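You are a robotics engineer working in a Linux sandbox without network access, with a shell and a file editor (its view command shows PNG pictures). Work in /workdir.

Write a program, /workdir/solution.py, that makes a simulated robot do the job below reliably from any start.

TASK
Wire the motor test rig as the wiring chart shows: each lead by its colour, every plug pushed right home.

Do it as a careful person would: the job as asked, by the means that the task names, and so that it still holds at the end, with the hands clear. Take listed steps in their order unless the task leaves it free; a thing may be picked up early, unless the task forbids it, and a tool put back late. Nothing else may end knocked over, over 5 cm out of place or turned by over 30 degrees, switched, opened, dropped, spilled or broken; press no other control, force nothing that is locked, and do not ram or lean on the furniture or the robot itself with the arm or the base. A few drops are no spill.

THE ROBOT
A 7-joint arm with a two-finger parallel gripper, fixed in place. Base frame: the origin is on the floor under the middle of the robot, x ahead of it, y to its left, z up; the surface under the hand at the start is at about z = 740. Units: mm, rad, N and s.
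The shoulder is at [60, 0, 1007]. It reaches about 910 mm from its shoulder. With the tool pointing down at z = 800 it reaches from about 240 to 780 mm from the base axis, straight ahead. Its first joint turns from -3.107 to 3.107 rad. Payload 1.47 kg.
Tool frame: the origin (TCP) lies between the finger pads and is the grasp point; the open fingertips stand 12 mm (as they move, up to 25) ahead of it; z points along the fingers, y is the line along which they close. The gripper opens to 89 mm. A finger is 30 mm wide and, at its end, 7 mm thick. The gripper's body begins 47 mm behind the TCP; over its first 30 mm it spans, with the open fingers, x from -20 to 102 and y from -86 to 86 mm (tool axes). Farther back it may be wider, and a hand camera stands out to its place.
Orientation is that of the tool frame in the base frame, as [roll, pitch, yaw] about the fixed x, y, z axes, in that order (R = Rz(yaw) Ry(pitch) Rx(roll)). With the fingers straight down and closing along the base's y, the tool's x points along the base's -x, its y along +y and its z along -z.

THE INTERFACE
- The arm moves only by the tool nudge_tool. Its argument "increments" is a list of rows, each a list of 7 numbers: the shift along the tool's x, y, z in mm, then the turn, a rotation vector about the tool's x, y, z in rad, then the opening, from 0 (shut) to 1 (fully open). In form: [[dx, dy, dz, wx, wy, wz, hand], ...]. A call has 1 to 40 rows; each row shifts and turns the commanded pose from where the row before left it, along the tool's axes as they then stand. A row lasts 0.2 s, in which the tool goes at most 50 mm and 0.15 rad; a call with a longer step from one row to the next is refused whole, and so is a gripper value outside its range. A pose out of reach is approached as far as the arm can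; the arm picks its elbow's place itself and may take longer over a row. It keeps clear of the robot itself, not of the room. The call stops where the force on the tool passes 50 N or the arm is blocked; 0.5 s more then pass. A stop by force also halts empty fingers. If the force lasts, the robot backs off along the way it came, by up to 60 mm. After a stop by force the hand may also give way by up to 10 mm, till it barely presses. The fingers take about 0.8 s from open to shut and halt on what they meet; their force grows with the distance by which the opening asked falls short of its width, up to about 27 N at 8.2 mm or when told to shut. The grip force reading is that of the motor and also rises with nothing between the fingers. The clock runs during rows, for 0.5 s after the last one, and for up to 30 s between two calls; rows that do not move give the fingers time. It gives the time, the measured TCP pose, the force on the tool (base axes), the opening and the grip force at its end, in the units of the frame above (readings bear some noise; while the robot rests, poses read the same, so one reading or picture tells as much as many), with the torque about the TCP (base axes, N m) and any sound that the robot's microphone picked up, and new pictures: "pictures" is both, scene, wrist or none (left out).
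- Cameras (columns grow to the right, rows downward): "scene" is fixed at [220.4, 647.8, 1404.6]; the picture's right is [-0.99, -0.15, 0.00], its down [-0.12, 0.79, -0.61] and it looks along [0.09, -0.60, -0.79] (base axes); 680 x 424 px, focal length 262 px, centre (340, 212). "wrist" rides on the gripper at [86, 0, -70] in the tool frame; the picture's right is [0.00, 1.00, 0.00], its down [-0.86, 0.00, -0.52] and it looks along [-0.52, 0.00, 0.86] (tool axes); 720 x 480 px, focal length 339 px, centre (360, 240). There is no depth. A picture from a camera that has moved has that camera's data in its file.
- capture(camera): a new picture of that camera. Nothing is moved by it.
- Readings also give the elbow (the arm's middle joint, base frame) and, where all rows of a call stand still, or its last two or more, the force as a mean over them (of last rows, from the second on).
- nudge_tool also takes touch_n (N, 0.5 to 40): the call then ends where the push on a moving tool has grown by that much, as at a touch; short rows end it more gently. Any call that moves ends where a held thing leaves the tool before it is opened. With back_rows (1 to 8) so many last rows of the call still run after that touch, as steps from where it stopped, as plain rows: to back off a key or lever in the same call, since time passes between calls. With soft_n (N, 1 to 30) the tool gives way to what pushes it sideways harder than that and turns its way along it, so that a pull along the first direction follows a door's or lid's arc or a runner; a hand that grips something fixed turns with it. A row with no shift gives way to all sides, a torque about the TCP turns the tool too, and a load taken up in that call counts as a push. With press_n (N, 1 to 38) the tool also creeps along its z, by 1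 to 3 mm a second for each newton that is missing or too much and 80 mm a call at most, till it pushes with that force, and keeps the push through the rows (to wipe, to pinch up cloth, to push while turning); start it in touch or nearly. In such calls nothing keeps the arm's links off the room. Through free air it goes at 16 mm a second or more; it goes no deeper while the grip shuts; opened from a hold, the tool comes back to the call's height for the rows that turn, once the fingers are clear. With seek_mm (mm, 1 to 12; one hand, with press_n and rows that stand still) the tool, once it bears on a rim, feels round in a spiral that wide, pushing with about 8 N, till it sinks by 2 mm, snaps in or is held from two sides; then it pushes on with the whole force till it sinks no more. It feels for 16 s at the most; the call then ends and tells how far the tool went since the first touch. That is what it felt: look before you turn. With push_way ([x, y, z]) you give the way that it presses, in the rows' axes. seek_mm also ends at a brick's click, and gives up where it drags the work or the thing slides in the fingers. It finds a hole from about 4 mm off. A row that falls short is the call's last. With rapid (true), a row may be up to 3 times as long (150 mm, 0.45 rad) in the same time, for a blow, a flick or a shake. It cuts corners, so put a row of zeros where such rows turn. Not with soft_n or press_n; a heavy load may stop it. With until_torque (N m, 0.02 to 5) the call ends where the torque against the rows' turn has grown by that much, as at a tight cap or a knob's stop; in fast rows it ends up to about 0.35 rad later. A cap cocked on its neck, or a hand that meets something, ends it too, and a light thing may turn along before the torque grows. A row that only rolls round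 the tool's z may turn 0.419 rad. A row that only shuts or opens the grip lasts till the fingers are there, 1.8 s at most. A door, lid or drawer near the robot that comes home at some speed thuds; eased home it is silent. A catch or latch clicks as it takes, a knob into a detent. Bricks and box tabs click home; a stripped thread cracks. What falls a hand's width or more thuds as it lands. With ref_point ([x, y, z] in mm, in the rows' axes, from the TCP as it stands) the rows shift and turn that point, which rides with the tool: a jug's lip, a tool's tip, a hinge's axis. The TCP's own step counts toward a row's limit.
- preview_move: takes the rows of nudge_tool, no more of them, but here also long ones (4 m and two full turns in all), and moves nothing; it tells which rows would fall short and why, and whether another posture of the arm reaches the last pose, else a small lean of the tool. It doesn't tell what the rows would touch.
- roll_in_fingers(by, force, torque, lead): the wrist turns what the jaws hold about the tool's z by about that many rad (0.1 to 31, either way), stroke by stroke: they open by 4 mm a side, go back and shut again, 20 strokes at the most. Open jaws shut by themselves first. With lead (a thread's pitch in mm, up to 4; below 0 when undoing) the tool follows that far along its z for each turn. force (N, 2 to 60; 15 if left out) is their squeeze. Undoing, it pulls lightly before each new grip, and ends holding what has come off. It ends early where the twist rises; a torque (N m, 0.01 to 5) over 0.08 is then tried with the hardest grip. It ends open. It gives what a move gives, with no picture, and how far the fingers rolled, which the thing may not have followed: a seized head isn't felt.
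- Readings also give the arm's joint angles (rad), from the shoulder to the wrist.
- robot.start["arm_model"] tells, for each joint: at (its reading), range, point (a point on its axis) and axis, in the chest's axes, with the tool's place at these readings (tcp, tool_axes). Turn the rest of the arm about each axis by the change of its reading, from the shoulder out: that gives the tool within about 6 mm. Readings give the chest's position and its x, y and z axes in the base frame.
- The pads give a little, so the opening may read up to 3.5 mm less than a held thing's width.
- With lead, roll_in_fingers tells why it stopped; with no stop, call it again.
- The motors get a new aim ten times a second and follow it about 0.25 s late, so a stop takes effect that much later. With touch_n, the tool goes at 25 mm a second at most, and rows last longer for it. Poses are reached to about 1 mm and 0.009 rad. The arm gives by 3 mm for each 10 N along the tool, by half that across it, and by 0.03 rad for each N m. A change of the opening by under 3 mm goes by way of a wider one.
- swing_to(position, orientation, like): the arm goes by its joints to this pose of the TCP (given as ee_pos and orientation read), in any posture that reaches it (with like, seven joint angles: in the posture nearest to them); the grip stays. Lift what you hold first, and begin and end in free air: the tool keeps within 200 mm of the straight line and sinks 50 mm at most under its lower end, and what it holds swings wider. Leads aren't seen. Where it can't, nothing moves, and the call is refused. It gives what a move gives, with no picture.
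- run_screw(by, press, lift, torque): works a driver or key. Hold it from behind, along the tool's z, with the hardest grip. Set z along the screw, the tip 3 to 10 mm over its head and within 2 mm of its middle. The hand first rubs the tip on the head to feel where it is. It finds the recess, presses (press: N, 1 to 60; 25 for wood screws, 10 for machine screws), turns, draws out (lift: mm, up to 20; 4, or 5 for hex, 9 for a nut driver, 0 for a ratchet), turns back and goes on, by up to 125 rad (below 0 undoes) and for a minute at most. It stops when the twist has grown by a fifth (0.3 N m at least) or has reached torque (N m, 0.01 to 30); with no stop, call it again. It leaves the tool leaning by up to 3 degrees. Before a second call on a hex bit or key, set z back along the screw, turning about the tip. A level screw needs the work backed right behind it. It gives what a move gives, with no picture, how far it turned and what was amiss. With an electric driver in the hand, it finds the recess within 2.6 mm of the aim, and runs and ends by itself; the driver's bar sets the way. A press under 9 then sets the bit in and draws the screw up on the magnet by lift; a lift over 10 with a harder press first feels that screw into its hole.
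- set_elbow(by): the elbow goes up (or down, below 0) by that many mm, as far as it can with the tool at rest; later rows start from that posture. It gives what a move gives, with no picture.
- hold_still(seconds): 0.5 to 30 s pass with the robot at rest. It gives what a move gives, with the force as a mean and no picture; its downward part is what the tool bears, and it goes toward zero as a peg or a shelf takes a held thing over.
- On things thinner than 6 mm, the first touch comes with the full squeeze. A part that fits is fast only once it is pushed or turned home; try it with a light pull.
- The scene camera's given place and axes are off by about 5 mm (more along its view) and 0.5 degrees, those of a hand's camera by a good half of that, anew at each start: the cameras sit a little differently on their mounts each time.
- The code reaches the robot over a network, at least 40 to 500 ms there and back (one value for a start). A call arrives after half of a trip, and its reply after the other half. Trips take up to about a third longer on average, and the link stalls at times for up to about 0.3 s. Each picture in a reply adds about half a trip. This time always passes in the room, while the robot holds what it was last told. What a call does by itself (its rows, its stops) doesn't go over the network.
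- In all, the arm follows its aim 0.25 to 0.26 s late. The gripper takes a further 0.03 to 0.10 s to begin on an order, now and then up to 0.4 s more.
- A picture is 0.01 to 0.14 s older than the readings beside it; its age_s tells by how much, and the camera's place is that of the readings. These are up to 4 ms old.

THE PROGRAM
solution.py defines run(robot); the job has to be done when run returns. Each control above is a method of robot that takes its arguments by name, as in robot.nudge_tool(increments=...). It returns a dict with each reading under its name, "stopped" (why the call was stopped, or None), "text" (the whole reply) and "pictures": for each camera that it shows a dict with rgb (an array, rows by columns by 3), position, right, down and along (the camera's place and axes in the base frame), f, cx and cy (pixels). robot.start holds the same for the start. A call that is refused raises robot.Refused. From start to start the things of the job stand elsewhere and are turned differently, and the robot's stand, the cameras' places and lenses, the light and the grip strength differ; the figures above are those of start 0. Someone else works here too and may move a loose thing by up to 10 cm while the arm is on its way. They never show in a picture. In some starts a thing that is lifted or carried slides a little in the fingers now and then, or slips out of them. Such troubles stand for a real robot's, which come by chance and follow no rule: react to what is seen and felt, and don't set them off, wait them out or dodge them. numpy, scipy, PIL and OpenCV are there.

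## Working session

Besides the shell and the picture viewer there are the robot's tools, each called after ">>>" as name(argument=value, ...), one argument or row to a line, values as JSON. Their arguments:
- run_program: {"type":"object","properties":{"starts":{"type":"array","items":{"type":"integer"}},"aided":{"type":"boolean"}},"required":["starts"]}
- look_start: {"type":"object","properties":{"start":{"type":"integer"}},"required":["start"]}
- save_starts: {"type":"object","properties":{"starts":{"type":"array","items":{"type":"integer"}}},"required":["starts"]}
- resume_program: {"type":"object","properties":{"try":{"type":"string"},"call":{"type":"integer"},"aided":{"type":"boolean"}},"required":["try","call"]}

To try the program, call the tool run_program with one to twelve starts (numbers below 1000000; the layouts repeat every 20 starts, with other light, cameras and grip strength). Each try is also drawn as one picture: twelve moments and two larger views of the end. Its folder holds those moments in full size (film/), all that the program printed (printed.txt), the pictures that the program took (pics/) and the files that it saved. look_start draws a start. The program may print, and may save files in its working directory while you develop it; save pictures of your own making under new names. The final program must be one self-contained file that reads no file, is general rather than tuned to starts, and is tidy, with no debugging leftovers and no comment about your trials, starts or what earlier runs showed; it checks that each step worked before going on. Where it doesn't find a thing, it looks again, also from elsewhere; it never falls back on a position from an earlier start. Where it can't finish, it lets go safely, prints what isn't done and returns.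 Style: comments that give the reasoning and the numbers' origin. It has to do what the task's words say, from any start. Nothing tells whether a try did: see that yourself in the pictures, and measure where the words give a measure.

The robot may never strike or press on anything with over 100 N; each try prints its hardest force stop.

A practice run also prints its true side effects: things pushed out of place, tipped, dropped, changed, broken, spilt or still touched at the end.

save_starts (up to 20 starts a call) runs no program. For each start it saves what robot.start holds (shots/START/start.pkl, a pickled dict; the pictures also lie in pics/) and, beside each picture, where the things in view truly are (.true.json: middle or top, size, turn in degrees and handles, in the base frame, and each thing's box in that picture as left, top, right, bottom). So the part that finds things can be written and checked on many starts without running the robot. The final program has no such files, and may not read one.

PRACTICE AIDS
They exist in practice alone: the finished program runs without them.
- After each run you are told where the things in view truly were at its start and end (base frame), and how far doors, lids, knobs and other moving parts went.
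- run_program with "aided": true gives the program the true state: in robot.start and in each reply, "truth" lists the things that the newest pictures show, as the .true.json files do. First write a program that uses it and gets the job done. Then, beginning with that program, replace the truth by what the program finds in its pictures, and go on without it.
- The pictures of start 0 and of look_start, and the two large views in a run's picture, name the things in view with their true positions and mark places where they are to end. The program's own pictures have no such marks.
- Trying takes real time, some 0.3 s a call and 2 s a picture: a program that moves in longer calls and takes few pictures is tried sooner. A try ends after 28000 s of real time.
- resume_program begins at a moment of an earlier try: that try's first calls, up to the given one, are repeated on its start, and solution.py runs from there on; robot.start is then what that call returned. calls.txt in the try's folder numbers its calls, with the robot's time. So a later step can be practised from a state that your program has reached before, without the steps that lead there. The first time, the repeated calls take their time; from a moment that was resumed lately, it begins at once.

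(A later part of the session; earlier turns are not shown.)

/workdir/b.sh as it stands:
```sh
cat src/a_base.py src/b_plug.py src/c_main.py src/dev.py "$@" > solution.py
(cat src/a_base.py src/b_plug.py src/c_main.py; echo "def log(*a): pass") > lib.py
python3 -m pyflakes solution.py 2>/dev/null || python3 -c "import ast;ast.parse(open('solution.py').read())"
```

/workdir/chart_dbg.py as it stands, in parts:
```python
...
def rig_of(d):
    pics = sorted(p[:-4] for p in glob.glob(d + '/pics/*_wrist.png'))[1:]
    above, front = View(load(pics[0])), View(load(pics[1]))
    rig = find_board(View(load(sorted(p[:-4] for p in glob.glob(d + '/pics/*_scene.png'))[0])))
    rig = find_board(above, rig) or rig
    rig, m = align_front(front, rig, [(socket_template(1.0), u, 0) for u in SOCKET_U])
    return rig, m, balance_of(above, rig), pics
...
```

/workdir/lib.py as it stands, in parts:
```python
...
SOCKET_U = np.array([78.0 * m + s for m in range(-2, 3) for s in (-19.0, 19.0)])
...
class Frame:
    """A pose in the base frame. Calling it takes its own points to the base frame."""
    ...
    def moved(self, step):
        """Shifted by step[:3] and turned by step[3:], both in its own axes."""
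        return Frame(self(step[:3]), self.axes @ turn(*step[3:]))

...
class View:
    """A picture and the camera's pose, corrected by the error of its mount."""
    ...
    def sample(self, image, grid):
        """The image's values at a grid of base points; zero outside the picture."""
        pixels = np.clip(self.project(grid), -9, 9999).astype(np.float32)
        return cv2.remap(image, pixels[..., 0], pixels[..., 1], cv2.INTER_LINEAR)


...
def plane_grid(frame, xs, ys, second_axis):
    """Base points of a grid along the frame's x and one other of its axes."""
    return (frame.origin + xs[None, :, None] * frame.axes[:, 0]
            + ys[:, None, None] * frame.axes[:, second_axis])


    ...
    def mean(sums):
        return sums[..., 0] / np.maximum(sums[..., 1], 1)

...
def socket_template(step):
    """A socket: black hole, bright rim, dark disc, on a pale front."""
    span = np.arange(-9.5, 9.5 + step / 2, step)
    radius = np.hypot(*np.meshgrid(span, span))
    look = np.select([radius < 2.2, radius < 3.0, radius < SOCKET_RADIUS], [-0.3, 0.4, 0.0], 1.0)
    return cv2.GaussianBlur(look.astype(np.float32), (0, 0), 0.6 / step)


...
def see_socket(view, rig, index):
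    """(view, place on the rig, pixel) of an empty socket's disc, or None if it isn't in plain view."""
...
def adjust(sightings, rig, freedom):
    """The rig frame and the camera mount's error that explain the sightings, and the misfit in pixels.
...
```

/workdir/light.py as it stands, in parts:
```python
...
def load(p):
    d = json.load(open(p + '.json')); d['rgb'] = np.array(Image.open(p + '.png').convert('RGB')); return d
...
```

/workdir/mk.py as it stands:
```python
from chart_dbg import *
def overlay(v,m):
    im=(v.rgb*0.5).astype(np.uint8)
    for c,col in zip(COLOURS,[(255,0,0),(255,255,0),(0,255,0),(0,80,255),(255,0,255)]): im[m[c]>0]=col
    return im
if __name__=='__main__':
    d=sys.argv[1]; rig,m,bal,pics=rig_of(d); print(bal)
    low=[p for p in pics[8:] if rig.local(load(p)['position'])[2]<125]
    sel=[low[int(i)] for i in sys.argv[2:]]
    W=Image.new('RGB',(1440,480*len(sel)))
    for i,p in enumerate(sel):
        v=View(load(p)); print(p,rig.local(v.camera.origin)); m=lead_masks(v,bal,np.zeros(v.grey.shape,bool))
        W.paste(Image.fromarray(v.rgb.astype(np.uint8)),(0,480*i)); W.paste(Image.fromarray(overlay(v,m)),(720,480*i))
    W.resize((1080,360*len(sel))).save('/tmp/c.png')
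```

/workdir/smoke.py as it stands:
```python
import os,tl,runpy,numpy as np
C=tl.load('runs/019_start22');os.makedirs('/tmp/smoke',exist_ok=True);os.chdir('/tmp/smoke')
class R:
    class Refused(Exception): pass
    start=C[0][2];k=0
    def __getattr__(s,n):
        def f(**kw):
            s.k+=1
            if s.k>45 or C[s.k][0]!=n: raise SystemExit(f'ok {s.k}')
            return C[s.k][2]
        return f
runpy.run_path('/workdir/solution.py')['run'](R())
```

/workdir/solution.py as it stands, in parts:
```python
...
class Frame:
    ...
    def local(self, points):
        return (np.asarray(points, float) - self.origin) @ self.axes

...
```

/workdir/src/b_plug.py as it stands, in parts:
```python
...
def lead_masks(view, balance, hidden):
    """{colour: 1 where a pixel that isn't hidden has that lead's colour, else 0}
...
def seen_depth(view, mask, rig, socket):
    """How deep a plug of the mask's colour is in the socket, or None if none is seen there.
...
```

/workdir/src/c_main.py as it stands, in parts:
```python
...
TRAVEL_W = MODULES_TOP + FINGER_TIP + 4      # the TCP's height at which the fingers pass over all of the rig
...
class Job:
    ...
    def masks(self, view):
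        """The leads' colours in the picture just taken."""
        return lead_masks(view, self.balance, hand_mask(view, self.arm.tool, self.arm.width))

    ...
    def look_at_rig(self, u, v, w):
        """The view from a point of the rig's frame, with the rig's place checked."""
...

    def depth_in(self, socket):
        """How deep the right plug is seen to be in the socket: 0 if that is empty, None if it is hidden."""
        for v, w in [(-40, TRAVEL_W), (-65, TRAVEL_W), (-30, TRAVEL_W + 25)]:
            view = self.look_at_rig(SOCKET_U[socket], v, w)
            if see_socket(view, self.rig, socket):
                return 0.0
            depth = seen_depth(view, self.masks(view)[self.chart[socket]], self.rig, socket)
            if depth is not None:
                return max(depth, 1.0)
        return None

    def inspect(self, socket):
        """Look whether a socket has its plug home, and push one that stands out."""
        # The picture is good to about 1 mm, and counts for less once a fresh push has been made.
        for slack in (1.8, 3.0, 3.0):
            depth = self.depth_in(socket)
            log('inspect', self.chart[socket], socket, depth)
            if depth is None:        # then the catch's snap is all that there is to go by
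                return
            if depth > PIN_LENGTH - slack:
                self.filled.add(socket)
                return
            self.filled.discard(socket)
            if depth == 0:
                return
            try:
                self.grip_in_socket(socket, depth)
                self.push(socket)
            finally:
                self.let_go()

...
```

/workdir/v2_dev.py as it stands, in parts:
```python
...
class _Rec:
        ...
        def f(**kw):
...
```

>>> run_program(
  starts=[91001,91102,91204,91305,91406,91507,91608,91711,91813,91915,92018,92119],
  aided=false,
)

```text
start 91001: the program ran to its end; ended at 714 s after 268 calls; force stops 0; side effects: none; picture: runs/035_start91001/film.png
truly, at the start (base frame, mm): red test lead middle [135.0, 434.0, 755.0]; red test plug middle [179.0, 525.0, 758.0], turned -45.0 degrees; red test plug middle [225.0, 480.0, 758.0], turned -45.0 degrees; yellow test lead middle [38.0, 528.0, 755.0]; yellow test plug middle [83.0, 620.0, 758.0], turned -45.0 degrees; yellow test plug middle [129.0, 575.0, 758.0], turned -45.0 degrees; green test lead middle [327.0, 244.0, 755.0]; green test plug middle [372.0, 336.0, 758.0], turned -45.0 degrees; green test plug middle [418.0, 291.0, 758.0], turned -45.0 degrees; blue test lead middle [424.0, 150.0, 755.0]; blue test plug middle [468.0, 241.0, 758.0], turned -45.0 degrees; blue test plug middle [514.0, 196.0, 758.0], turned -45.0 degrees; black test lead middle [231.0, 339.0, 755.0]; black test plug middle [276.0, 430.0, 758.0], turned -45.0 degrees; black test plug middle [321.0, 385.0, 758.0], turned -45.0 degrees; motor test rig middle [296.0, 406.0, 801.0], turned -45.0 degrees
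truly, at the end (base frame, mm): red test lead middle [193.0, 467.0, 773.0]; red test plug middle [243.0, 547.0, 794.0], turned -45.0 degrees; red test plug middle [272.0, 519.0, 794.0], turned -45.0 degrees; yellow test lead middle [215.0, 461.0, 787.0]; yellow test plug middle [327.0, 465.0, 794.0], turned -45.0 degrees; yellow test plug middle [216.0, 574.0, 794.0], turned -44.0 degrees; green test lead middle [331.0, 330.0, 774.0]; green test plug middle [355.0, 438.0, 794.0], turned -44.0 degrees; green test plug middle [439.0, 355.0, 794.0], turned -45.0 degrees; blue test lead middle [377.0, 303.0, 778.0]; blue test plug middle [466.0, 329.0, 794.0], turned -45.0 degrees; blue test plug middle [410.0, 383.0, 794.0], turned -44.0 degrees; black test lead middle [276.0, 385.0, 773.0]; black test plug middle [299.0, 493.0, 794.0], turned -44.0 degrees; black test plug middle [383.0, 410.0, 794.0], turned -45.0 degrees; motor test rig middle [297.0, 406.0, 801.0], turned -45.0 degrees
All ten plugs are home.

start 91102: the program ran to its end; ended at 648 s after 257 calls; force stops 0; side effects: none; picture: runs/035_start91102/film.png
truly, at the start (base frame, mm): red test lead middle [291.0, 496.0, 755.0]; red test plug middle [337.0, 587.0, 758.0], turned -45.0 degrees; red test plug middle [382.0, 542.0, 758.0], turned -45.0 degrees; yellow test lead middle [195.0, 591.0, 755.0]; yellow test plug middle [241.0, 682.0, 758.0], turned -45.0 degrees; yellow test plug middle [286.0, 637.0, 758.0], turned -45.0 degrees; green test lead middle [482.0, 305.0, 755.0]; green test plug middle [527.0, 396.0, 758.0], turned -45.0 degrees; green test plug middle [573.0, 351.0, 758.0], turned -45.0 degrees; blue test lead middle [578.0, 209.0, 755.0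]; blue test plug middle [623.0, 300.0, 758.0], turned -45.0 degrees; blue test plug middle [668.0, 255.0, 758.0], turned -45.0 degrees; black test lead middle [386.0, 400.0, 755.0]; black test plug middle [432.0, 491.0, 758.0], turned -45.0 degrees; black test plug middle [477.0, 446.0, 758.0], turned -45.0 degrees
truly, at the end (base frame, mm): red test lead middle [350.0, 528.0, 773.0]; red test plug middle [400.0, 609.0, 794.0], turned -45.0 degrees; red test plug middle [429.0, 580.0, 794.0], turned -45.0 degrees; yellow test lead middle [372.0, 522.0, 787.0]; yellow test plug middle [484.0, 525.0, 794.0], turned -45.0 degrees; yellow test plug middle [374.0, 635.0, 794.0], turned -45.0 degrees; green test lead middle [486.0, 392.0, 773.0]; green test plug middle [511.0, 498.0, 794.0], turned -45.0 degrees; green test plug middle [594.0, 415.0, 794.0], turned -45.0 degrees; blue test lead middle [541.0, 352.0, 781.0]; blue test plug middle [621.0, 388.0, 794.0], turned -45.0 degrees; blue test plug middle [566.0, 443.0, 794.0], turned -45.0 degrees; black test lead middle [432.0, 446.0, 773.0]; black test plug middle [456.0, 553.0, 794.0], turned -45.0 degrees; black test plug middle [539.0, 470.0, 794.0], turned -45.0 degrees; motor test rig middle [453.0, 467.0, 801.0], turned -45.0 degrees
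All ten plugs are home.

start 91204: the program ran to its end; ended at 661 s after 261 calls; force stops 0; side effects: none; picture: runs/035_start91204/film.png
truly, at the start (base frame, mm): red test lead middle [252.0, 461.0, 755.0]; red test plug middle [298.0, 552.0, 758.0], turned -46.0 degrees; red test plug middle [343.0, 506.0, 758.0], turned -46.0 degrees; yellow test lead middle [157.0, 558.0, 755.0]; yellow test plug middle [204.0, 648.0, 758.0], turned -46.0 degrees; yellow test plug middle [249.0, 602.0, 758.0], turned -46.0 degrees; green test lead middle [441.0, 268.0, 755.0]; green test plug middle [487.0, 359.0, 758.0], turned -46.0 degrees; green test plug middle [532.0, 313.0, 758.0], turned -46.0 degrees; blue test lead middle [536.0, 172.0, 755.0]; blue test plug middle [582.0, 263.0, 758.0], turned -46.0 degrees; blue test plug middle [627.0, 217.0, 758.0], turned -46.0 degrees; black test lead middle [346.0, 365.0, 755.0]; black test plug middle [393.0, 455.0, 758.0], turned -46.0 degrees; black test plug middle [438.0, 410.0, 758.0], turned -46.0 degrees
truly, at the end (base frame, mm): red test lead middle [311.0, 493.0, 773.0]; red test plug middle [362.0, 573.0, 794.0], turned -46.0 degrees; red test plug middle [390.0, 544.0, 794.0], turned -45.0 degrees; yellow test lead middle [333.0, 487.0, 787.0]; yellow test plug middle [445.0, 489.0, 794.0], turned -45.0 degrees; yellow test plug middle [336.0, 600.0, 794.0], turned -45.0 degrees; green test lead middle [447.0, 354.0, 774.0]; green test plug middle [472.0, 461.0, 794.0], turned -45.0 degrees; green test plug middle [554.0, 377.0, 794.0], turned -46.0 degrees; blue test lead middle [492.0, 325.0, 777.0]; blue test plug middle [581.0, 350.0, 794.0], turned -46.0 degrees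; blue test plug middle [526.0, 406.0, 794.0], turned -45.0 degrees; black test lead middle [392.0, 410.0, 773.0]; black test plug middle [417.0, 517.0, 794.0], turned -45.0 degrees; black test plug middle [500.0, 433.0, 794.0], turned -46.0 degrees; motor test rig middle [413.0, 431.0, 801.0], turned -46.0 degrees
All ten plugs are home.

start 91305: the program ran to its end; ended at 1243 s after 418 calls; force stops 0; side effects: none; picture: runs/035_start91305/film.png
truly, at the start (base frame, mm): red test lead middle [255.0, 452.0, 755.0]; red test plug middle [302.0, 542.0, 758.0], turned -46.0 degrees; red test plug middle [347.0, 496.0, 758.0], turned -46.0 degrees; yellow test lead middle [161.0, 549.0, 755.0]; yellow test plug middle [208.0, 639.0, 758.0], turned -46.0 degrees; yellow test plug middle [252.0, 593.0, 758.0], turned -46.0 degrees; green test lead middle [444.0, 258.0, 755.0]; green test plug middle [491.0, 349.0, 758.0], turned -46.0 degrees; green test plug middle [535.0, 303.0, 758.0], turned -46.0 degrees; blue test lead middle [538.0, 162.0, 755.0]; blue test plug middle [585.0, 252.0, 758.0], turned -46.0 degrees; blue test plug middle [629.0, 206.0, 758.0], turned -46.0 degrees; black test lead middle [349.0, 355.0, 755.0]; black test plug middle [396.0, 446.0, 758.0], turned -46.0 degrees; black test plug middle [441.0, 400.0, 758.0], turned -46.0 degrees; motor test rig middle [417.0, 421.0, 801.0], turned -46.0 degrees
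truly, at the end (base frame, mm): red test lead middle [314.0, 484.0, 774.0]; red test plug middle [366.0, 563.0, 794.0], turned -46.0 degrees; red test plug middle [394.0, 535.0, 794.0], turned -46.0 degrees; yellow test lead middle [327.0, 485.0, 804.0]; yellow test plug middle [448.0, 478.0, 794.0], turned -47.0 degrees; yellow test plug middle [340.0, 590.0, 794.0], turned -46.0 degrees; green test lead middle [450.0, 344.0, 774.0]; green test plug middle [475.0, 451.0, 794.0], turned -46.0 degrees; green test plug middle [558.0, 367.0, 794.0], turned -46.0 degrees; blue test lead middle [495.0, 316.0, 777.0]; blue test plug middle [584.0, 340.0, 794.0], turned -46.0 degrees; blue test plug middle [530.0, 396.0, 794.0], turned -45.0 degrees; black test lead middle [396.0, 400.0, 773.0]; black test plug middle [421.0, 507.0, 794.0], turned -46.0 degrees; black test plug middle [503.0, 423.0, 794.0], turned -46.0 degrees; motor test rig middle [417.0, 421.0, 801.0], turned -46.0 degrees
No loose yellow plug is in view.
No loose yellow plug is in view.
No loose yellow plug is in view.
Wiring the yellow lead: stopped in row 3: the force on the tool changed by as much as was asked; the commanded pose now lies on the row's line, as far along as the tool got.
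All ten plugs are home.

start 91406: the program ran to its end; ended at 711 s after 272 calls; force stops 0; side effects: none; picture: runs/035_start91406/film.png
truly, at the start (base frame, mm): red test lead middle [295.0, 343.0, 755.0]; red test plug middle [342.0, 434.0, 758.0], turned -45.0 degrees; red test plug middle [387.0, 389.0, 758.0], turned -45.0 degrees; yellow test lead middle [200.0, 440.0, 755.0]; yellow test plug middle [247.0, 530.0, 758.0], turned -45.0 degrees; yellow test plug middle [292.0, 485.0, 758.0], turned -45.0 degrees; green test lead middle [485.0, 152.0, 755.0]; green test plug middle [531.0, 242.0, 758.0], turned -45.0 degrees; green test plug middle [576.0, 197.0, 758.0], turned -45.0 degrees; blue test lead middle [581.0, 56.0, 755.0]; blue test plug middle [626.0, 146.0, 758.0], turned -45.0 degrees; blue test plug middle [671.0, 101.0, 758.0], turned -45.0 degrees; black test lead middle [390.0, 248.0, 755.0]; black test plug middle [436.0, 338.0, 758.0], turned -45.0 degrees; black test plug middle [482.0, 293.0, 758.0], turned -45.0 degrees; motor test rig middle [457.0, 314.0, 801.0], turned -45.0 degrees
truly, at the end (base frame, mm): red test lead middle [354.0, 376.0, 773.0]; red test plug middle [406.0, 456.0, 794.0], turned -45.0 degrees; red test plug middle [434.0, 427.0, 794.0], turned -45.0 degrees; yellow test lead middle [377.0, 369.0, 787.0]; yellow test plug middle [489.0, 372.0, 794.0], turned -45.0 degrees; yellow test plug middle [379.0, 483.0, 794.0], turned -45.0 degrees; green test lead middle [491.0, 237.0, 774.0]; green test plug middle [516.0, 345.0, 794.0], turned -45.0 degrees; green test plug middle [599.0, 261.0, 794.0], turned -45.0 degrees; blue test lead middle [536.0, 209.0, 777.0];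 blue test plug middle [625.0, 234.0, 794.0], turned -46.0 degrees; blue test plug middle [571.0, 289.0, 794.0], turned -45.0 degrees; black test lead middle [436.0, 293.0, 773.0]; black test plug middle [461.0, 400.0, 794.0], turned -45.0 degrees; black test plug middle [544.0, 316.0, 794.0], turned -45.0 degrees; motor test rig middle [457.0, 314.0, 801.0], turned -45.0 degrees
All ten plugs are home.

start 91507: the program ran to its end; ended at 710 s after 267 calls; force stops 0; side effects: none; picture: runs/035_start91507/film.png
truly, at the start (base frame, mm): red test lead middle [329.0, 448.0, 755.0]; red test plug middle [374.0, 539.0, 758.0], turned -44.0 degrees; red test plug middle [420.0, 495.0, 758.0], turned -44.0 degrees; yellow test lead middle [233.0, 542.0, 755.0]; yellow test plug middle [277.0, 634.0, 758.0], turned -44.0 degrees; yellow test plug middle [323.0, 589.0, 758.0], turned -44.0 degrees; green test lead middle [522.0, 259.0, 755.0]; green test plug middle [567.0, 351.0, 758.0], turned -44.0 degrees; green test plug middle [613.0, 306.0, 758.0], turned -44.0 degrees; blue test lead middle [620.0, 165.0, 755.0]; blue test plug middle [664.0, 257.0, 758.0], turned -44.0 degrees; blue test plug middle [710.0, 212.0, 758.0], turned -44.0 degrees; black test lead middle [426.0, 354.0, 755.0]; black test plug middle [470.0, 445.0, 758.0], turned -44.0 degrees; black test plug middle [516.0, 401.0, 758.0], turned -44.0 degrees
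truly, at the end (base frame, mm): red test lead middle [387.0, 481.0, 773.0]; red test plug middle [438.0, 562.0, 794.0], turned -44.0 degrees; red test plug middle [466.0, 534.0, 794.0], turned -44.0 degrees; yellow test lead middle [410.0, 475.0, 787.0]; yellow test plug middle [522.0, 480.0, 794.0], turned -45.0 degrees; yellow test plug middle [410.0, 588.0, 794.0], turned -44.0 degrees; green test lead middle [525.0, 347.0, 774.0]; green test plug middle [549.0, 453.0, 794.0], turned -44.0 degrees; green test plug middle [634.0, 371.0, 794.0], turned -44.0 degrees; blue test lead middle [584.0, 305.0, 780.0]; blue test plug middle [661.0, 344.0, 794.0], turned -45.0 degrees; blue test plug middle [605.0, 399.0, 794.0], turned -44.0 degrees; black test lead middle [471.0, 400.0, 773.0]; black test plug middle [493.0, 507.0, 794.0], turned -44.0 degrees; black test plug middle [578.0, 425.0, 794.0], turned -44.0 degrees; motor test rig middle [492.0, 421.0, 801.0], turned -44.0 degrees
All ten plugs are home.

start 91608: the program ran to its end; ended at 674 s after 258 calls; force stops 0; side effects: none; picture: runs/035_start91608/film.png
truly, at the start (base frame, mm): red test lead middle [281.0, 496.0, 755.0]; red test plug middle [327.0, 587.0, 758.0], turned -45.0 degrees; red test plug middle [372.0, 541.0, 758.0], turned -45.0 degrees; yellow test lead middle [186.0, 592.0, 755.0]; yellow test plug middle [232.0, 683.0, 758.0], turned -45.0 degrees; yellow test plug middle [278.0, 637.0, 758.0], turned -45.0 degrees; green test lead middle [471.0, 304.0, 755.0]; green test plug middle [517.0, 395.0, 758.0], turned -45.0 degrees; green test plug middle [562.0, 349.0, 758.0], turned -45.0 degrees; blue test lead middle [566.0, 208.0, 755.0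]; blue test plug middle [612.0, 299.0, 758.0], turned -45.0 degrees; blue test plug middle [657.0, 253.0, 758.0], turned -45.0 degrees; black test lead middle [376.0, 400.0, 755.0]; black test plug middle [422.0, 491.0, 758.0], turned -45.0 degrees; black test plug middle [467.0, 445.0, 758.0], turned -45.0 degrees
truly, at the end (base frame, mm): red test lead middle [340.0, 529.0, 773.0]; red test plug middle [391.0, 608.0, 794.0], turned -45.0 degrees; red test plug middle [420.0, 580.0, 794.0], turned -45.0 degrees; yellow test lead middle [362.0, 522.0, 788.0]; yellow test plug middle [474.0, 524.0, 794.0], turned -45.0 degrees; yellow test plug middle [365.0, 635.0, 794.0], turned -45.0 degrees; green test lead middle [476.0, 390.0, 774.0]; green test plug middle [501.0, 497.0, 794.0], turned -45.0 degrees; green test plug middle [584.0, 413.0, 794.0], turned -45.0 degrees; blue test lead middle [522.0, 361.0, 778.0]; blue test plug middle [611.0, 386.0, 794.0], turned -46.0 degrees; blue test plug middle [556.0, 442.0, 794.0], turned -45.0 degrees; black test lead middle [422.0, 446.0, 773.0]; black test plug middle [446.0, 553.0, 794.0], turned -45.0 degrees; black test plug middle [529.0, 469.0, 794.0], turned -45.0 degrees; motor test rig middle [443.0, 466.0, 801.0], turned -45.0 degrees
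All ten plugs are home.

start 91711: the program ran to its end; ended at 703 s after 261 calls; force stops 0; side effects: none; picture: runs/035_start91711/film.png
truly, at the start (base frame, mm): red test lead middle [256.0, 460.0, 755.0]; red test plug middle [301.0, 552.0, 758.0], turned -45.0 degrees; red test plug middle [346.0, 506.0, 758.0], turned -45.0 degrees; yellow test lead middle [160.0, 556.0, 755.0]; yellow test plug middle [206.0, 647.0, 758.0], turned -45.0 degrees; yellow test plug middle [251.0, 602.0, 758.0], turned -45.0 degrees; green test lead middle [446.0, 270.0, 755.0]; green test plug middle [492.0, 361.0, 758.0], turned -45.0 degrees; green test plug middle [537.0, 315.0, 758.0], turned -45.0 degrees; blue test lead middle [542.0, 174.0, 755.0]; blue test plug middle [588.0, 265.0, 758.0], turned -45.0 degrees; blue test plug middle [633.0, 220.0, 758.0], turned -45.0 degrees; black test lead middle [351.0, 365.0, 755.0]; black test plug middle [397.0, 456.0, 758.0], turned -45.0 degrees; black test plug middle [442.0, 411.0, 758.0], turned -45.0 degrees; motor test rig middle [417.0, 431.0, 801.0], turned -45.0 degrees
truly, at the end (base frame, mm): red test lead middle [314.0, 493.0, 773.0]; red test plug middle [365.0, 573.0, 794.0], turned -45.0 degrees; red test plug middle [394.0, 545.0, 794.0], turned -45.0 degrees; yellow test lead middle [336.0, 487.0, 787.0]; yellow test plug middle [449.0, 490.0, 794.0], turned -45.0 degrees; yellow test plug middle [338.0, 600.0, 794.0], turned -45.0 degrees; green test lead middle [451.0, 355.0, 774.0]; green test plug middle [476.0, 463.0, 794.0], turned -45.0 degrees; green test plug middle [559.0, 380.0, 794.0], turned -45.0 degrees; blue test lead middle [497.0, 327.0, 778.0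]; blue test plug middle [586.0, 353.0, 794.0], turned -45.0 degrees; blue test plug middle [531.0, 408.0, 794.0], turned -45.0 degrees; black test lead middle [397.0, 411.0, 773.0]; black test plug middle [420.0, 518.0, 794.0], turned -45.0 degrees; black test plug middle [504.0, 435.0, 794.0], turned -45.0 degrees; motor test rig middle [418.0, 432.0, 801.0], turned -45.0 degrees
All ten plugs are home.

start 91813: the program ran to its end; ended at 683 s after 261 calls; force stops 0; side effects: none; picture: runs/035_start91813/film.png
truly, at the start (base frame, mm): red test lead middle [185.0, 390.0, 755.0]; red test plug middle [230.0, 481.0, 758.0], turned -45.0 degrees; red test plug middle [276.0, 436.0, 758.0], turned -45.0 degrees; yellow test lead middle [89.0, 485.0, 755.0]; yellow test plug middle [135.0, 576.0, 758.0], turned -45.0 degrees; yellow test plug middle [180.0, 531.0, 758.0], turned -45.0 degrees; green test lead middle [376.0, 199.0, 755.0]; green test plug middle [421.0, 290.0, 758.0], turned -45.0 degrees; green test plug middle [467.0, 245.0, 758.0], turned -45.0 degrees; blue test lead middle [472.0, 103.0, 755.0]; blue test plug middle [517.0, 194.0, 758.0], turned -45.0 degrees; blue test plug middle [562.0, 149.0, 758.0], turned -45.0 degrees; black test lead middle [280.0, 294.0, 755.0]; black test plug middle [326.0, 385.0, 758.0], turned -45.0 degrees; black test plug middle [371.0, 340.0, 758.0], turned -45.0 degrees; light switch rocker middle [378.0, 732.0, 1193.0], turned to 7.0 degrees (shut -7.0, open 7.0)
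truly, at the end (base frame, mm): red test lead middle [243.0, 422.0, 773.0]; red test plug middle [294.0, 503.0, 794.0], turned -45.0 degrees; red test plug middle [323.0, 474.0, 794.0], turned -45.0 degrees; yellow test lead middle [265.0, 416.0, 790.0]; yellow test plug middle [378.0, 419.0, 794.0], turned -45.0 degrees; yellow test plug middle [268.0, 529.0, 794.0], turned -45.0 degrees; green test lead middle [380.0, 285.0, 774.0]; green test plug middle [405.0, 392.0, 794.0], turned -45.0 degrees; green test plug middle [488.0, 309.0, 794.0], turned -45.0 degrees; blue test lead middle [426.0, 256.0, 777.0]; blue test plug middle [515.0, 282.0, 794.0], turned -45.0 degrees; blue test plug middle [460.0, 337.0, 794.0], turned -45.0 degrees; black test lead middle [326.0, 340.0, 773.0]; black test plug middle [350.0, 447.0, 794.0], turned -45.0 degrees; black test plug middle [433.0, 364.0, 794.0], turned -45.0 degrees; motor test rig middle [347.0, 361.0, 801.0], turned -45.0 degrees
truly, parts that move: light switch rocker turns from -7 (shut) to 7 (open) degrees: 7 at the start, 7 to 7 on the way, 7 at the end
All ten plugs are home.

start 91915: the program ran to its end; ended at 754 s after 267 calls; force stops 0; side effects: none; picture: runs/035_start91915/film.png
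truly, at the start (base frame, mm): red test lead middle [137.0, 425.0, 755.0]; yellow test lead middle [42.0, 521.0, 755.0]; green test lead middle [326.0, 232.0, 755.0]; green test plug middle [372.0, 323.0, 758.0], turned -46.0 degrees; green test plug middle [417.0, 277.0, 758.0], turned -46.0 degrees; blue test lead middle [421.0, 136.0, 755.0]; blue test plug middle [467.0, 226.0, 758.0], turned -46.0 degrees; blue test plug middle [512.0, 180.0, 758.0], turned -46.0 degrees; black test lead middle [231.0, 328.0, 755.0]; black test plug middle [278.0, 419.0, 758.0], turned -46.0 degrees; black test plug middle [323.0, 373.0, 758.0], turned -46.0 degrees; motor test rig middle [298.0, 394.0, 801.0], turned -46.0 degrees
truly, at the end (base frame, mm): red test lead middle [196.0, 457.0, 773.0]; red test plug middle [248.0, 537.0, 794.0], turned -46.0 degrees; red test plug middle [276.0, 508.0, 794.0], turned -45.0 degrees; yellow test lead middle [218.0, 450.0, 787.0]; yellow test plug middle [330.0, 452.0, 794.0], turned -46.0 degrees; yellow test plug middle [221.0, 564.0, 794.0], turned -45.0 degrees; green test lead middle [331.0, 319.0, 773.0]; green test plug middle [357.0, 425.0, 794.0], turned -46.0 degrees; green test plug middle [439.0, 341.0, 794.0], turned -46.0 degrees; blue test lead middle [380.0, 283.0, 781.0]; blue test plug middle [466.0, 314.0, 794.0], turned -46.0 degrees; blue test plug middle [412.0, 369.0, 794.0], turned -46.0 degrees; black test lead middle [278.0, 374.0, 773.0]; black test plug middle [302.0, 481.0, 794.0], turned -45.0 degrees; black test plug middle [385.0, 397.0, 794.0], turned -46.0 degrees; motor test rig middle [299.0, 395.0, 801.0], turned -46.0 degrees
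All ten plugs are home.

start 92018: the program ran to its end; ended at 667 s after 261 calls; force stops 0; side effects: none; picture: runs/035_start92018/film.png
truly, at the start (base frame, mm): red test lead middle [220.0, 425.0, 755.0]; red test plug middle [266.0, 516.0, 758.0], turned -45.0 degrees; red test plug middle [311.0, 471.0, 758.0], turned -45.0 degrees; yellow test lead middle [125.0, 521.0, 755.0]; yellow test plug middle [170.0, 612.0, 758.0], turned -45.0 degrees; yellow test plug middle [216.0, 566.0, 758.0], turned -45.0 degrees; green test lead middle [411.0, 234.0, 755.0]; green test plug middle [457.0, 325.0, 758.0], turned -45.0 degrees; green test plug middle [502.0, 280.0, 758.0], turned -45.0 degrees; blue test lead middle [507.0, 139.0, 755.0]; blue test plug middle [552.0, 230.0, 758.0], turned -45.0 degrees; blue test plug middle [597.0, 185.0, 758.0], turned -45.0 degrees; black test lead middle [315.0, 330.0, 755.0]; black test plug middle [361.0, 421.0, 758.0], turned -45.0 degrees; black test plug middle [407.0, 375.0, 758.0], turned -45.0 degrees; motor test rig middle [382.0, 396.0, 801.0], turned -45.0 degrees
truly, at the end (base frame, mm): red test lead middle [279.0, 458.0, 773.0]; red test plug middle [330.0, 538.0, 794.0], turned -45.0 degrees; red test plug middle [358.0, 510.0, 794.0], turned -45.0 degrees; yellow test lead middle [301.0, 451.0, 790.0]; yellow test plug middle [413.0, 454.0, 794.0], turned -45.0 degrees; yellow test plug middle [303.0, 565.0, 794.0], turned -45.0 degrees; green test lead middle [416.0, 320.0, 774.0]; green test plug middle [440.0, 427.0, 794.0], turned -45.0 degrees; green test plug middle [524.0, 344.0, 794.0], turned -45.0 degrees; blue test lead middle [461.0, 292.0, 777.0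]; blue test plug middle [550.0, 317.0, 794.0], turned -45.0 degrees; blue test plug middle [495.0, 372.0, 794.0], turned -45.0 degrees; black test lead middle [361.0, 375.0, 773.0]; black test plug middle [385.0, 483.0, 794.0], turned -45.0 degrees; black test plug middle [468.0, 399.0, 794.0], turned -45.0 degrees; motor test rig middle [382.0, 396.0, 801.0], turned -45.0 degrees
All ten plugs are home.

start 92119: the program ran to its end; ended at 697 s after 276 calls; force stops 0; side effects: none; picture: runs/035_start92119/film.png
truly, at the start (base frame, mm): red test lead middle [220.0, 425.0, 755.0]; red test plug middle [266.0, 516.0, 758.0], turned -45.0 degrees; red test plug middle [311.0, 471.0, 758.0], turned -45.0 degrees; yellow test lead middle [125.0, 521.0, 755.0]; yellow test plug middle [170.0, 612.0, 758.0], turned -45.0 degrees; yellow test plug middle [216.0, 566.0, 758.0], turned -45.0 degrees; green test lead middle [411.0, 234.0, 755.0]; green test plug middle [457.0, 325.0, 758.0], turned -45.0 degrees; green test plug middle [502.0, 280.0, 758.0], turned -45.0 degrees; blue test lead middle [507.0, 139.0, 755.0]; blue test plug middle [552.0, 230.0, 758.0], turned -45.0 degrees; blue test plug middle [597.0, 185.0, 758.0], turned -45.0 degrees; black test lead middle [315.0, 330.0, 755.0]; black test plug middle [361.0, 421.0, 758.0], turned -45.0 degrees; black test plug middle [407.0, 375.0, 758.0], turned -45.0 degrees; motor test rig middle [382.0, 396.0, 801.0], turned -45.0 degrees
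truly, at the end (base frame, mm): red test lead middle [279.0, 458.0, 773.0]; red test plug middle [330.0, 538.0, 794.0], turned -45.0 degrees; red test plug middle [358.0, 510.0, 794.0], turned -45.0 degrees; yellow test lead middle [301.0, 451.0, 790.0]; yellow test plug middle [413.0, 454.0, 794.0], turned -45.0 degrees; yellow test plug middle [303.0, 565.0, 794.0], turned -45.0 degrees; green test lead middle [416.0, 320.0, 774.0]; green test plug middle [440.0, 427.0, 794.0], turned -45.0 degrees; green test plug middle [524.0, 344.0, 794.0], turned -45.0 degrees; blue test lead middle [462.0, 291.0, 777.0]; blue test plug middle [550.0, 317.0, 794.0], turned -45.0 degrees; blue test plug middle [495.0, 372.0, 794.0], turned -45.0 degrees; black test lead middle [361.0, 375.0, 773.0]; black test plug middle [385.0, 483.0, 794.0], turned -45.0 degrees; black test plug middle [468.0, 399.0, 794.0], turned -45.0 degrees; motor test rig middle [382.0, 396.0, 801.0], turned -45.0 degrees
truly, parts that move: light switch rocker turns from -7 (shut) to 7 (open) degrees: 7 at the start, 7 to 7 on the way, 7 at the end
All ten plugs are home.
```

View /workdir/runs/035_start91305/film.png

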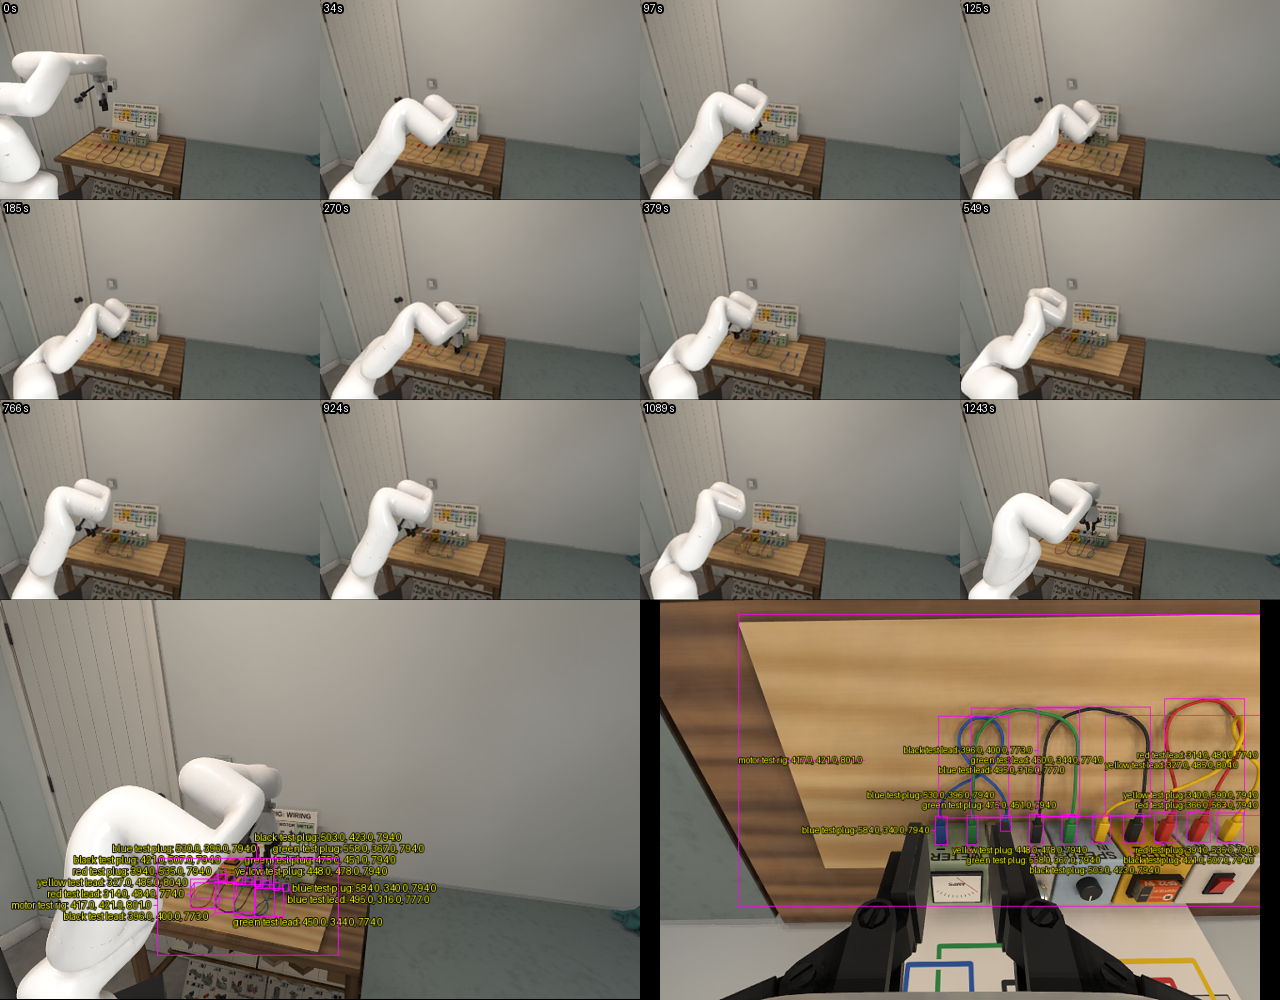

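```bash
cd /workdir && cp solution.py solution_v7_clean.py && cat > mk3.py <<'EOF'
from mk import *
d=sys.argv[1]; rig,m,bal,pics=rig_of(d); print(bal,m)
for i,p in enumerate(pics):
    l=rig.local(load(p)['position'])
    print(p[-9:-6],l.round().astype(int).tolist(),end='; ')
EOF
python3 mk3.py runs/035_start91305
```

```text
[1.07 1.04 1.  ] 0.9100394701957703
006 [-27, -196, 360]; 008 [-12, -233, 145]; 012 [0, -180, 107]; 016 [0, -176, 141]; 019 [-113, -156, 142]; 023 [64, -179, 133]; 026 [-4, -206, 356]; 029 [-4, -203, 309]; 031 [-4, -188, 201]; 035 [-4, -189, 201]; 037 [-133, -188, 199]; 040 [128, -191, 201]; 043 [-3, -189, 200]; 046 [29, -170, 111]; 053 [56, -144, 126]; 067 [56, -129, 168]; 070 [-2, -188, 200]; 072 [-19, -165, 111]; 079 [-62, -142, 126]; 093 [-62, -129, 168]; 095 [131, -190, 200]; 098 [101, -170, 112]; 104 [15, -142, 127]; 118 [16, -129, 167]; 120 [131, -191, 201]; 123 [110, -153, 112]; 129 [135, -144, 127]; 141 [133, -131, 168]; 144 [-139, -186, 200]; 146 [-105, -168, 110]; 152 [-98, -142, 125]; 165 [-100, -128, 167]; 168 [-139, -188, 200]; 170 [-168, -167, 110]; 176 [-139, -140, 126]; 191 [-140, -128, 168]; 195 [266, -192, 202]; 197 [235, -173, 111]; 202 [172, -145, 126]; 215 [171, -131, 168]; 218 [267, -192, 199]; 220 [264, -163, 112]; 227 [93, -143, 126]; 239 [94, -130, 168]; 241 [-275, -186, 201]; 244 [-244, -165, 112]; 249 [-178, -141, 128]; 262 [-178, -128, 168]; 264 [-274, -186, 200]; 266 [-272, -159, 112]; 273 [-21, -141, 127]; 286 [-23, -128, 166]; 288 [-176, -126, 168]; 290 [-139, -128, 169]; 292 [-99, -127, 168]; 294 [-62, -129, 168]; 296 [-22, -129, 168]; 298 [16, -129, 167]; 301 [56, -131, 168]; 303 [93, -129, 168]; 305 [134, -131, 168]; 307 [173, -132, 167]; 310 [-275, -187, 201]; 312 [-263, -186, 201]; 315 [-131, -187, 200]; 317 [-2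, -188, 200]; 319 [128, -190, 201]; 321 [255, -192, 201]; 325 [-264, -276, 200]; 327 [-135, -278, 201]; 329 [-5, -279, 200]; 331 [125, -280, 202]; 333 [256, -283, 203]; 335 [-90, -183, 222]; 338 [-74, -244, 178]; 340 [27, -245, 176]; 342 [48, -190, 220]; 344 [-21, -158, 240]; 354 [-275, -186, 200]; 357 [-264, -186, 200]; 359 [-133, -188, 201]; 361 [-3, -189, 200]; 363 [127, -190, 201]; 365 [258, -193, 201]; 369 [-262, -276, 202]; 371 [-135, -276, 201]; 373 [-6, -279, 200]; 375 [125, -281, 200]; 377 [255, -283, 199]; 381 [-123, -186, 220]; 383 [-104, -241, 177]; 385 [-5, -243, 178]; 387 [18, -189, 220]; 389 [-52, -158, 241]; 399 [-275, -186, 200]; 401 [-265, -186, 201]; 404 [-134, -187, 200]; 406 [-3, -190, 201]; 408 [127, -191, 203]; 410 [257, -192, 199]; 413 [-265, -276, 198]; 416 [-135, -278, 202]; 418 [-4, -281, 201]; 420 [126, -281, 201]; 422 [256, -282, 202]; 425 [-132, -188, 221]; 427 [-114, -243, 178]; 429 [-14, -243, 178]; 432 [8, -190, 221]; 434 [-62, -158, 240]; 444 [-154, -203, 168]; 449 [-180, -127, 170]; 451 [-178, -127, 168]; 454 [-139, -127, 168]; 456 [-99, -128, 168]; 458 [-62, -129, 167]; 460 [-22, -129, 168]; 462 [16, -129, 168]; 464 [55, -129, 167]; 466 [95, -131, 168]; 468 [136, -131, 167]; 470 [171, -132, 168]; 
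```

```bash
cd /workdir && python3 -c "
from PIL import Image
n=['262','286','288','290','449','451']
W=Image.new('RGB',(1440,1140))
for i,k in enumerate(n):
    W.paste(Image.open(f'runs/035_start91305/pics/{k}_wrist.png').crop((0,0,720,380)),((i%2)*720,(i//2)*380))
W.save('/tmp/c.png')
"
```

```text
(no output)
```

View /tmp/c.png

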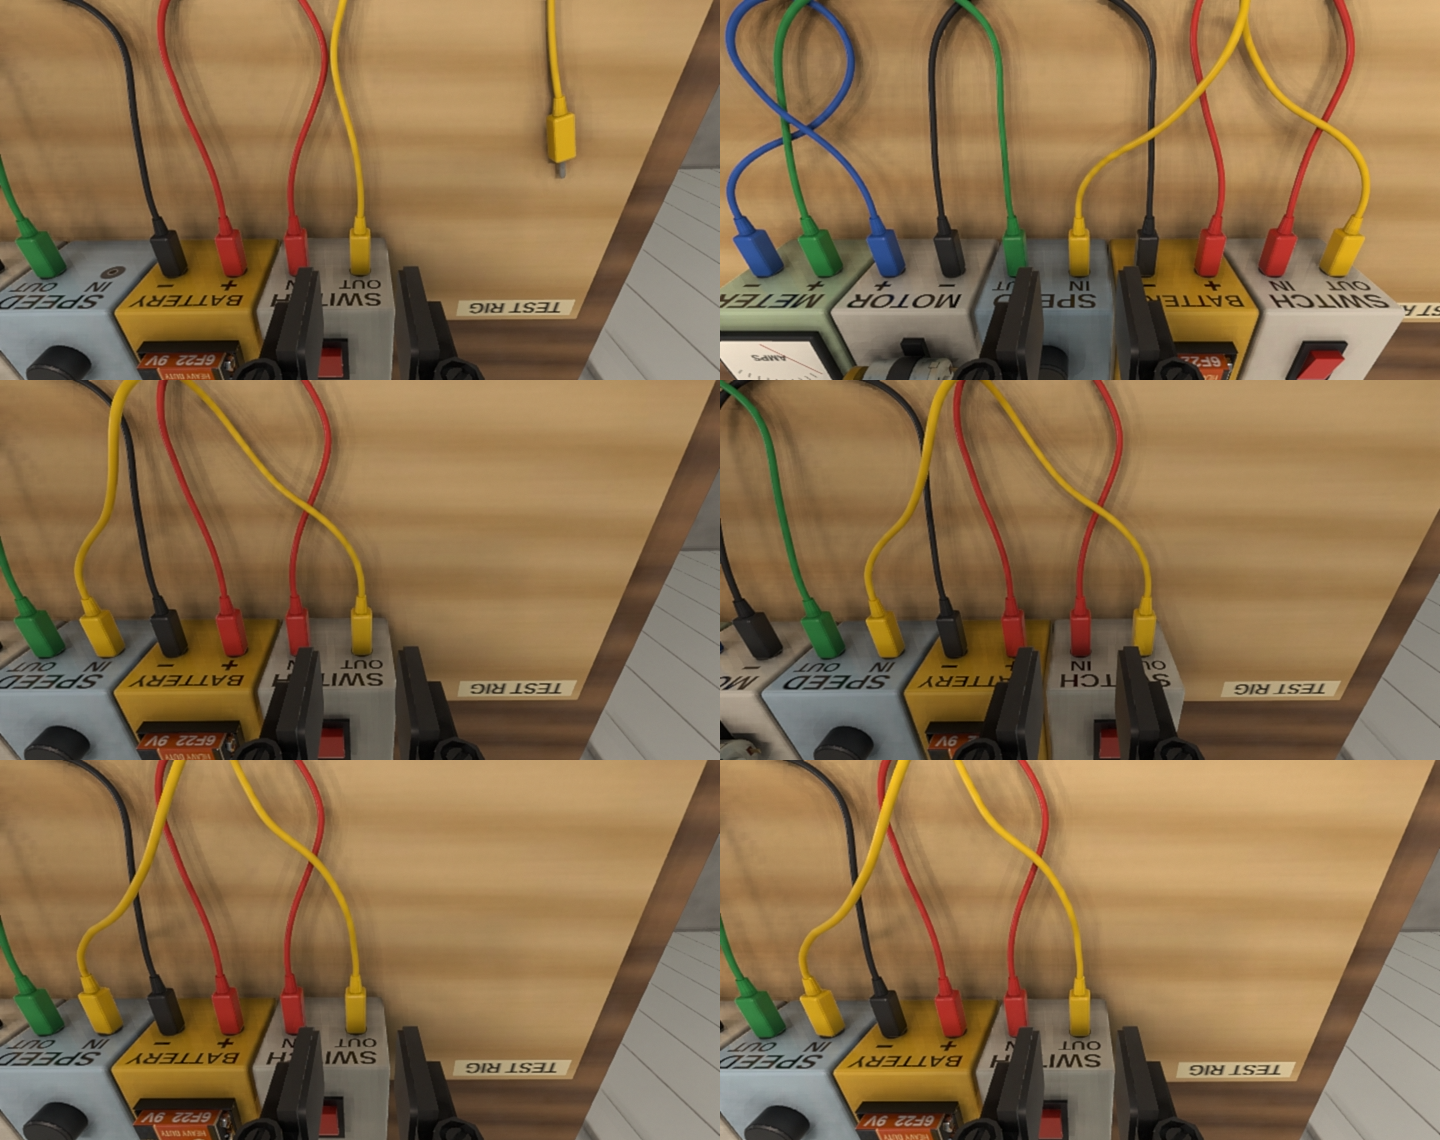

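```bash
cd /workdir && cat > fs.py <<'EOF'
"""see_socket on the final check pictures (all sockets filled) and on survey pictures (all empty)"""
from chart_dbg import *
import pickle
from multiprocessing import Pool
def exact(d):
    rig,m,bal,pics=rig_of(d)
    V=[View(load(p)) for p in pics[1:6]]
    S=[s for v in V for i in range(10) if (s:=see_socket(v,rig,i))]
    rig,mount,mis=adjust(S,rig,[20,20,20,0.05,3,3,6,0.005,0.005,0.005])
    return rig,mount,bal,pics
def feats(v,rig,i):
    step=0.25; frame=rig.moved([SOCKET_U[i],0,0,0,0,0]); span=np.arange(-15.5,15.6,step)
    front=v.sample(v.grey,plane_grid(frame,span,span,2))
    m=cv2.matchTemplate(front,socket_template(step),cv2.TM_CCOEFF_NORMED).max()
    c=v.sample(v.rgb,plane_grid(frame,np.arange(-4.,4.1),np.arange(-4.,4.1),2)).reshape(-1,3).mean(0)
    return float(m),float(c.min()/c.max()),bool(see_socket(v,rig,i))
def one(d):
    rig,mount,bal,pics=exact(d); F=[];E=[]
    for k,p in enumerate(pics):
        l=rig.local(load(p)['position'])
        if k>=len(pics)-10 or ('91305' in d and p[-9:-6] in('288','262','296')):
            i=int(np.abs(SOCKET_U-l[0]).argmin())
            if l[2]<175: F.append((p,i)+feats(View(load(p),mount),rig,i))
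        if 1<=k<6:
            v=View(load(p),mount)
            for i in range(10):
                if see_socket(v,rig,i): E.append((p,i)+feats(v,rig,i))
    return d,(rig.origin,rig.axes,mount,bal,F,E)
if __name__=='__main__':
    D=sorted(glob.glob('runs/035_*')+glob.glob('runs/033_*')+glob.glob('runs/026_*')); D.remove('runs/026_start4618')
    with Pool(2) as P: R=dict(P.map(one,D))
    pickle.dump(R,open('fs.pkl','wb'))
    F=[f for r in R.values() for f in r[4]]; E=[f for r in R.values() for f in r[5]]
    print(len(F),'filled; top matches'); [print(' ',f) for f in sorted(F,key=lambda f:-f[2])[:8]]
    print('filled greyness by socket',[(i,round(max(f[3] for f in F if f[1]==i),2),round(max(f[2] for f in F if f[1]==i),2)) for i in range(10)])
    print(len(E),'empty: match',np.percentile([e[2] for e in E],[0,1,10,50]).round(2),'greyness',np.percentile([e[3] for e in E],[0,1,10,50]).round(2))
EOF
python3 fs.py
```

```text
350 filled; top matches
  ('runs/035_start91305/pics/454_wrist', 1, 0.8735867142677307, 0.20978081226348877, False)
  ('runs/026_start5110/pics/307_wrist', 9, 0.8729877471923828, 0.3366251587867737, False)
  ('runs/033_start6179/pics/298_wrist', 9, 0.872819185256958, 0.32468992471694946, False)
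  ('runs/035_start91305/pics/470_wrist', 9, 0.8701581954956055, 0.2965128421783447, False)
  ('runs/035_start91102/pics/291_wrist', 5, 0.8684876561164856, 0.34569409489631653, False)
  ('runs/026_start5110/pics/290_wrist', 1, 0.8669297695159912, 0.1737707555294037, False)
  ('runs/033_start6179/pics/290_wrist', 5, 0.8624659180641174, 0.3688458502292633, False)
  ('runs/035_start91102/pics/284_wrist', 2, 0.8616852760314941, 0.09922923892736435, False)
filled greyness by socket [(0, 0.13, 0.8), (1, 0.23, 0.87), (2, 0.19, 0.86), (3, 0.62, 0.82), (4, 0.15, 0.7), (5, 0.44, 0.87), (6, 0.84, 0.81), (7, 0.43, 0.85), (8, 0.44, 0.86), (9, 0.41, 0.87)]
1536 empty: match [0.76 0.84 0.93 0.97] greyness [0.5  0.53 0.64 0.72]
```

```bash
cd /workdir && cat > fs2.py <<'EOF'
from chart_dbg import *
import pickle
R=pickle.load(open('fs.pkl','rb')); rng=np.random.default_rng(0)
CH=['yellow','red','red','black','yellow','green','black','blue','green','blue']
n=e=none=both=0; hits={}; deps=[]
for d,(o,a,mount,bal,F,E) in R.items():
    for p,i,*_ in F:
        if '91305' in d and p[-9:-6]=='262' and i!=0: continue
        v=View(load(p),mount); m=lead_masks(v,bal,np.zeros(v.grey.shape,bool))[CH[i]]
        for k in range(12):
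            rig=Frame(o,a).moved([*rng.normal(0,0.5,2),0,0,0,0])
            s=bool(see_socket(v,rig,i)); dep=seen_depth(v,m,rig,i)
            n+=1; e+=s; none+=dep is None; both+=s and dep is None
            if dep is not None: deps.append(dep)
            if s: hits[p[5:],i]=hits.get((p[5:],i),0)+1
print(n,'false empty',e,'no depth',none,'both',both,hits, np.percentile(deps,[0,1,50,99,100]).round(1))
# empty sockets must not show a depth
n=bad=0
for d,(o,a,mount,bal,F,E) in R.items():
    pics=sorted(p[:-4] for p in glob.glob(d+'/pics/*_wrist.png')); rig=Frame(o,a)
    p=[p for p in pics[8:] if 160<rig.local(load(p)['position'])[2]<175][0]
    v=View(load(p),mount); M=lead_masks(v,bal,np.zeros(v.grey.shape,bool))
    for i in range(10):
        if see_socket(v,rig,i): n+=1; bad+=seen_depth(v,M[CH[i]],rig,i) is not None
print('empty',n,'with a depth',bad)
EOF
python3 fs2.py
```

```text
4200 false empty 7 no depth 0 both 0 {('035_start91305/pics/288_wrist', 0): 7} [11.8 12.5 14.2 15.8 16.8]
empty 212 with a depth 0
```

```bash
cd /workdir && python3 - <<'EOF'
c=open('src/c_main.py').read()
i=c.index("    def depth_in"); j=c.index("    def inspect(self")
print(c[i:j])
c=c[:i]+'''    def depth_in(self, socket):
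        """How deep the right plug is seen to be in the socket: 0 if that is empty, None if no view tells."""
        for v, w in [(-40, TRAVEL_W), (-65, TRAVEL_W), (-30, TRAVEL_W + 25)]:
            view = self.look_at_rig(SOCKET_U[socket], v, w)
            empty = see_socket(view, self.rig, socket) is not None
            depth = seen_depth(view, self.masks(view)[self.chart[socket]], self.rig, socket)
            # A plug's end can look like the socket's disc, so the two signs have to agree.
            if empty == (depth is None):
                return 0.0 if empty else max(depth, 1.0)
        return None

'''+c[j:]
open('src/c_main.py','w').write(c)
EOF
sh b.sh; python3 final.py; python3 smoke.py; diff solution_v7_clean.py solution.py
```

```text
    def depth_in(self, socket):
        """How deep the right plug is seen to be in the socket: 0 if that is empty, None if it is hidden."""
        for v, w in [(-40, TRAVEL_W), (-65, TRAVEL_W), (-30, TRAVEL_W + 25)]:
            view = self.look_at_rig(SOCKET_U[socket], v, w)
            if see_socket(view, self.rig, socket):
                return 0.0
            depth = seen_depth(view, self.masks(view)[self.chart[socket]], self.rig, socket)
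            if depth is not None:
                return max(depth, 1.0)
        return None


1270 lines
Looking at the rig: the arm fell short of a pose.
1200c1200
<         """How deep the right plug is seen to be in the socket: 0 if that is empty, None if it is hidden."""
---
>         """How deep the right plug is seen to be in the socket: 0 if that is empty, None if no view tells."""
1203,1204c1203
<             if see_socket(view, self.rig, socket):
<                 return 0.0
---
>             empty = see_socket(view, self.rig, socket) is not None
1206,1207c1205,1207
<             if depth is not None:
<                 return max(depth, 1.0)
---
>             # A plug's end can look like the socket's disc, so the two signs have to agree.
>             if empty == (depth is None):
>                 return 0.0 if empty else max(depth, 1.0)
ok 24
```

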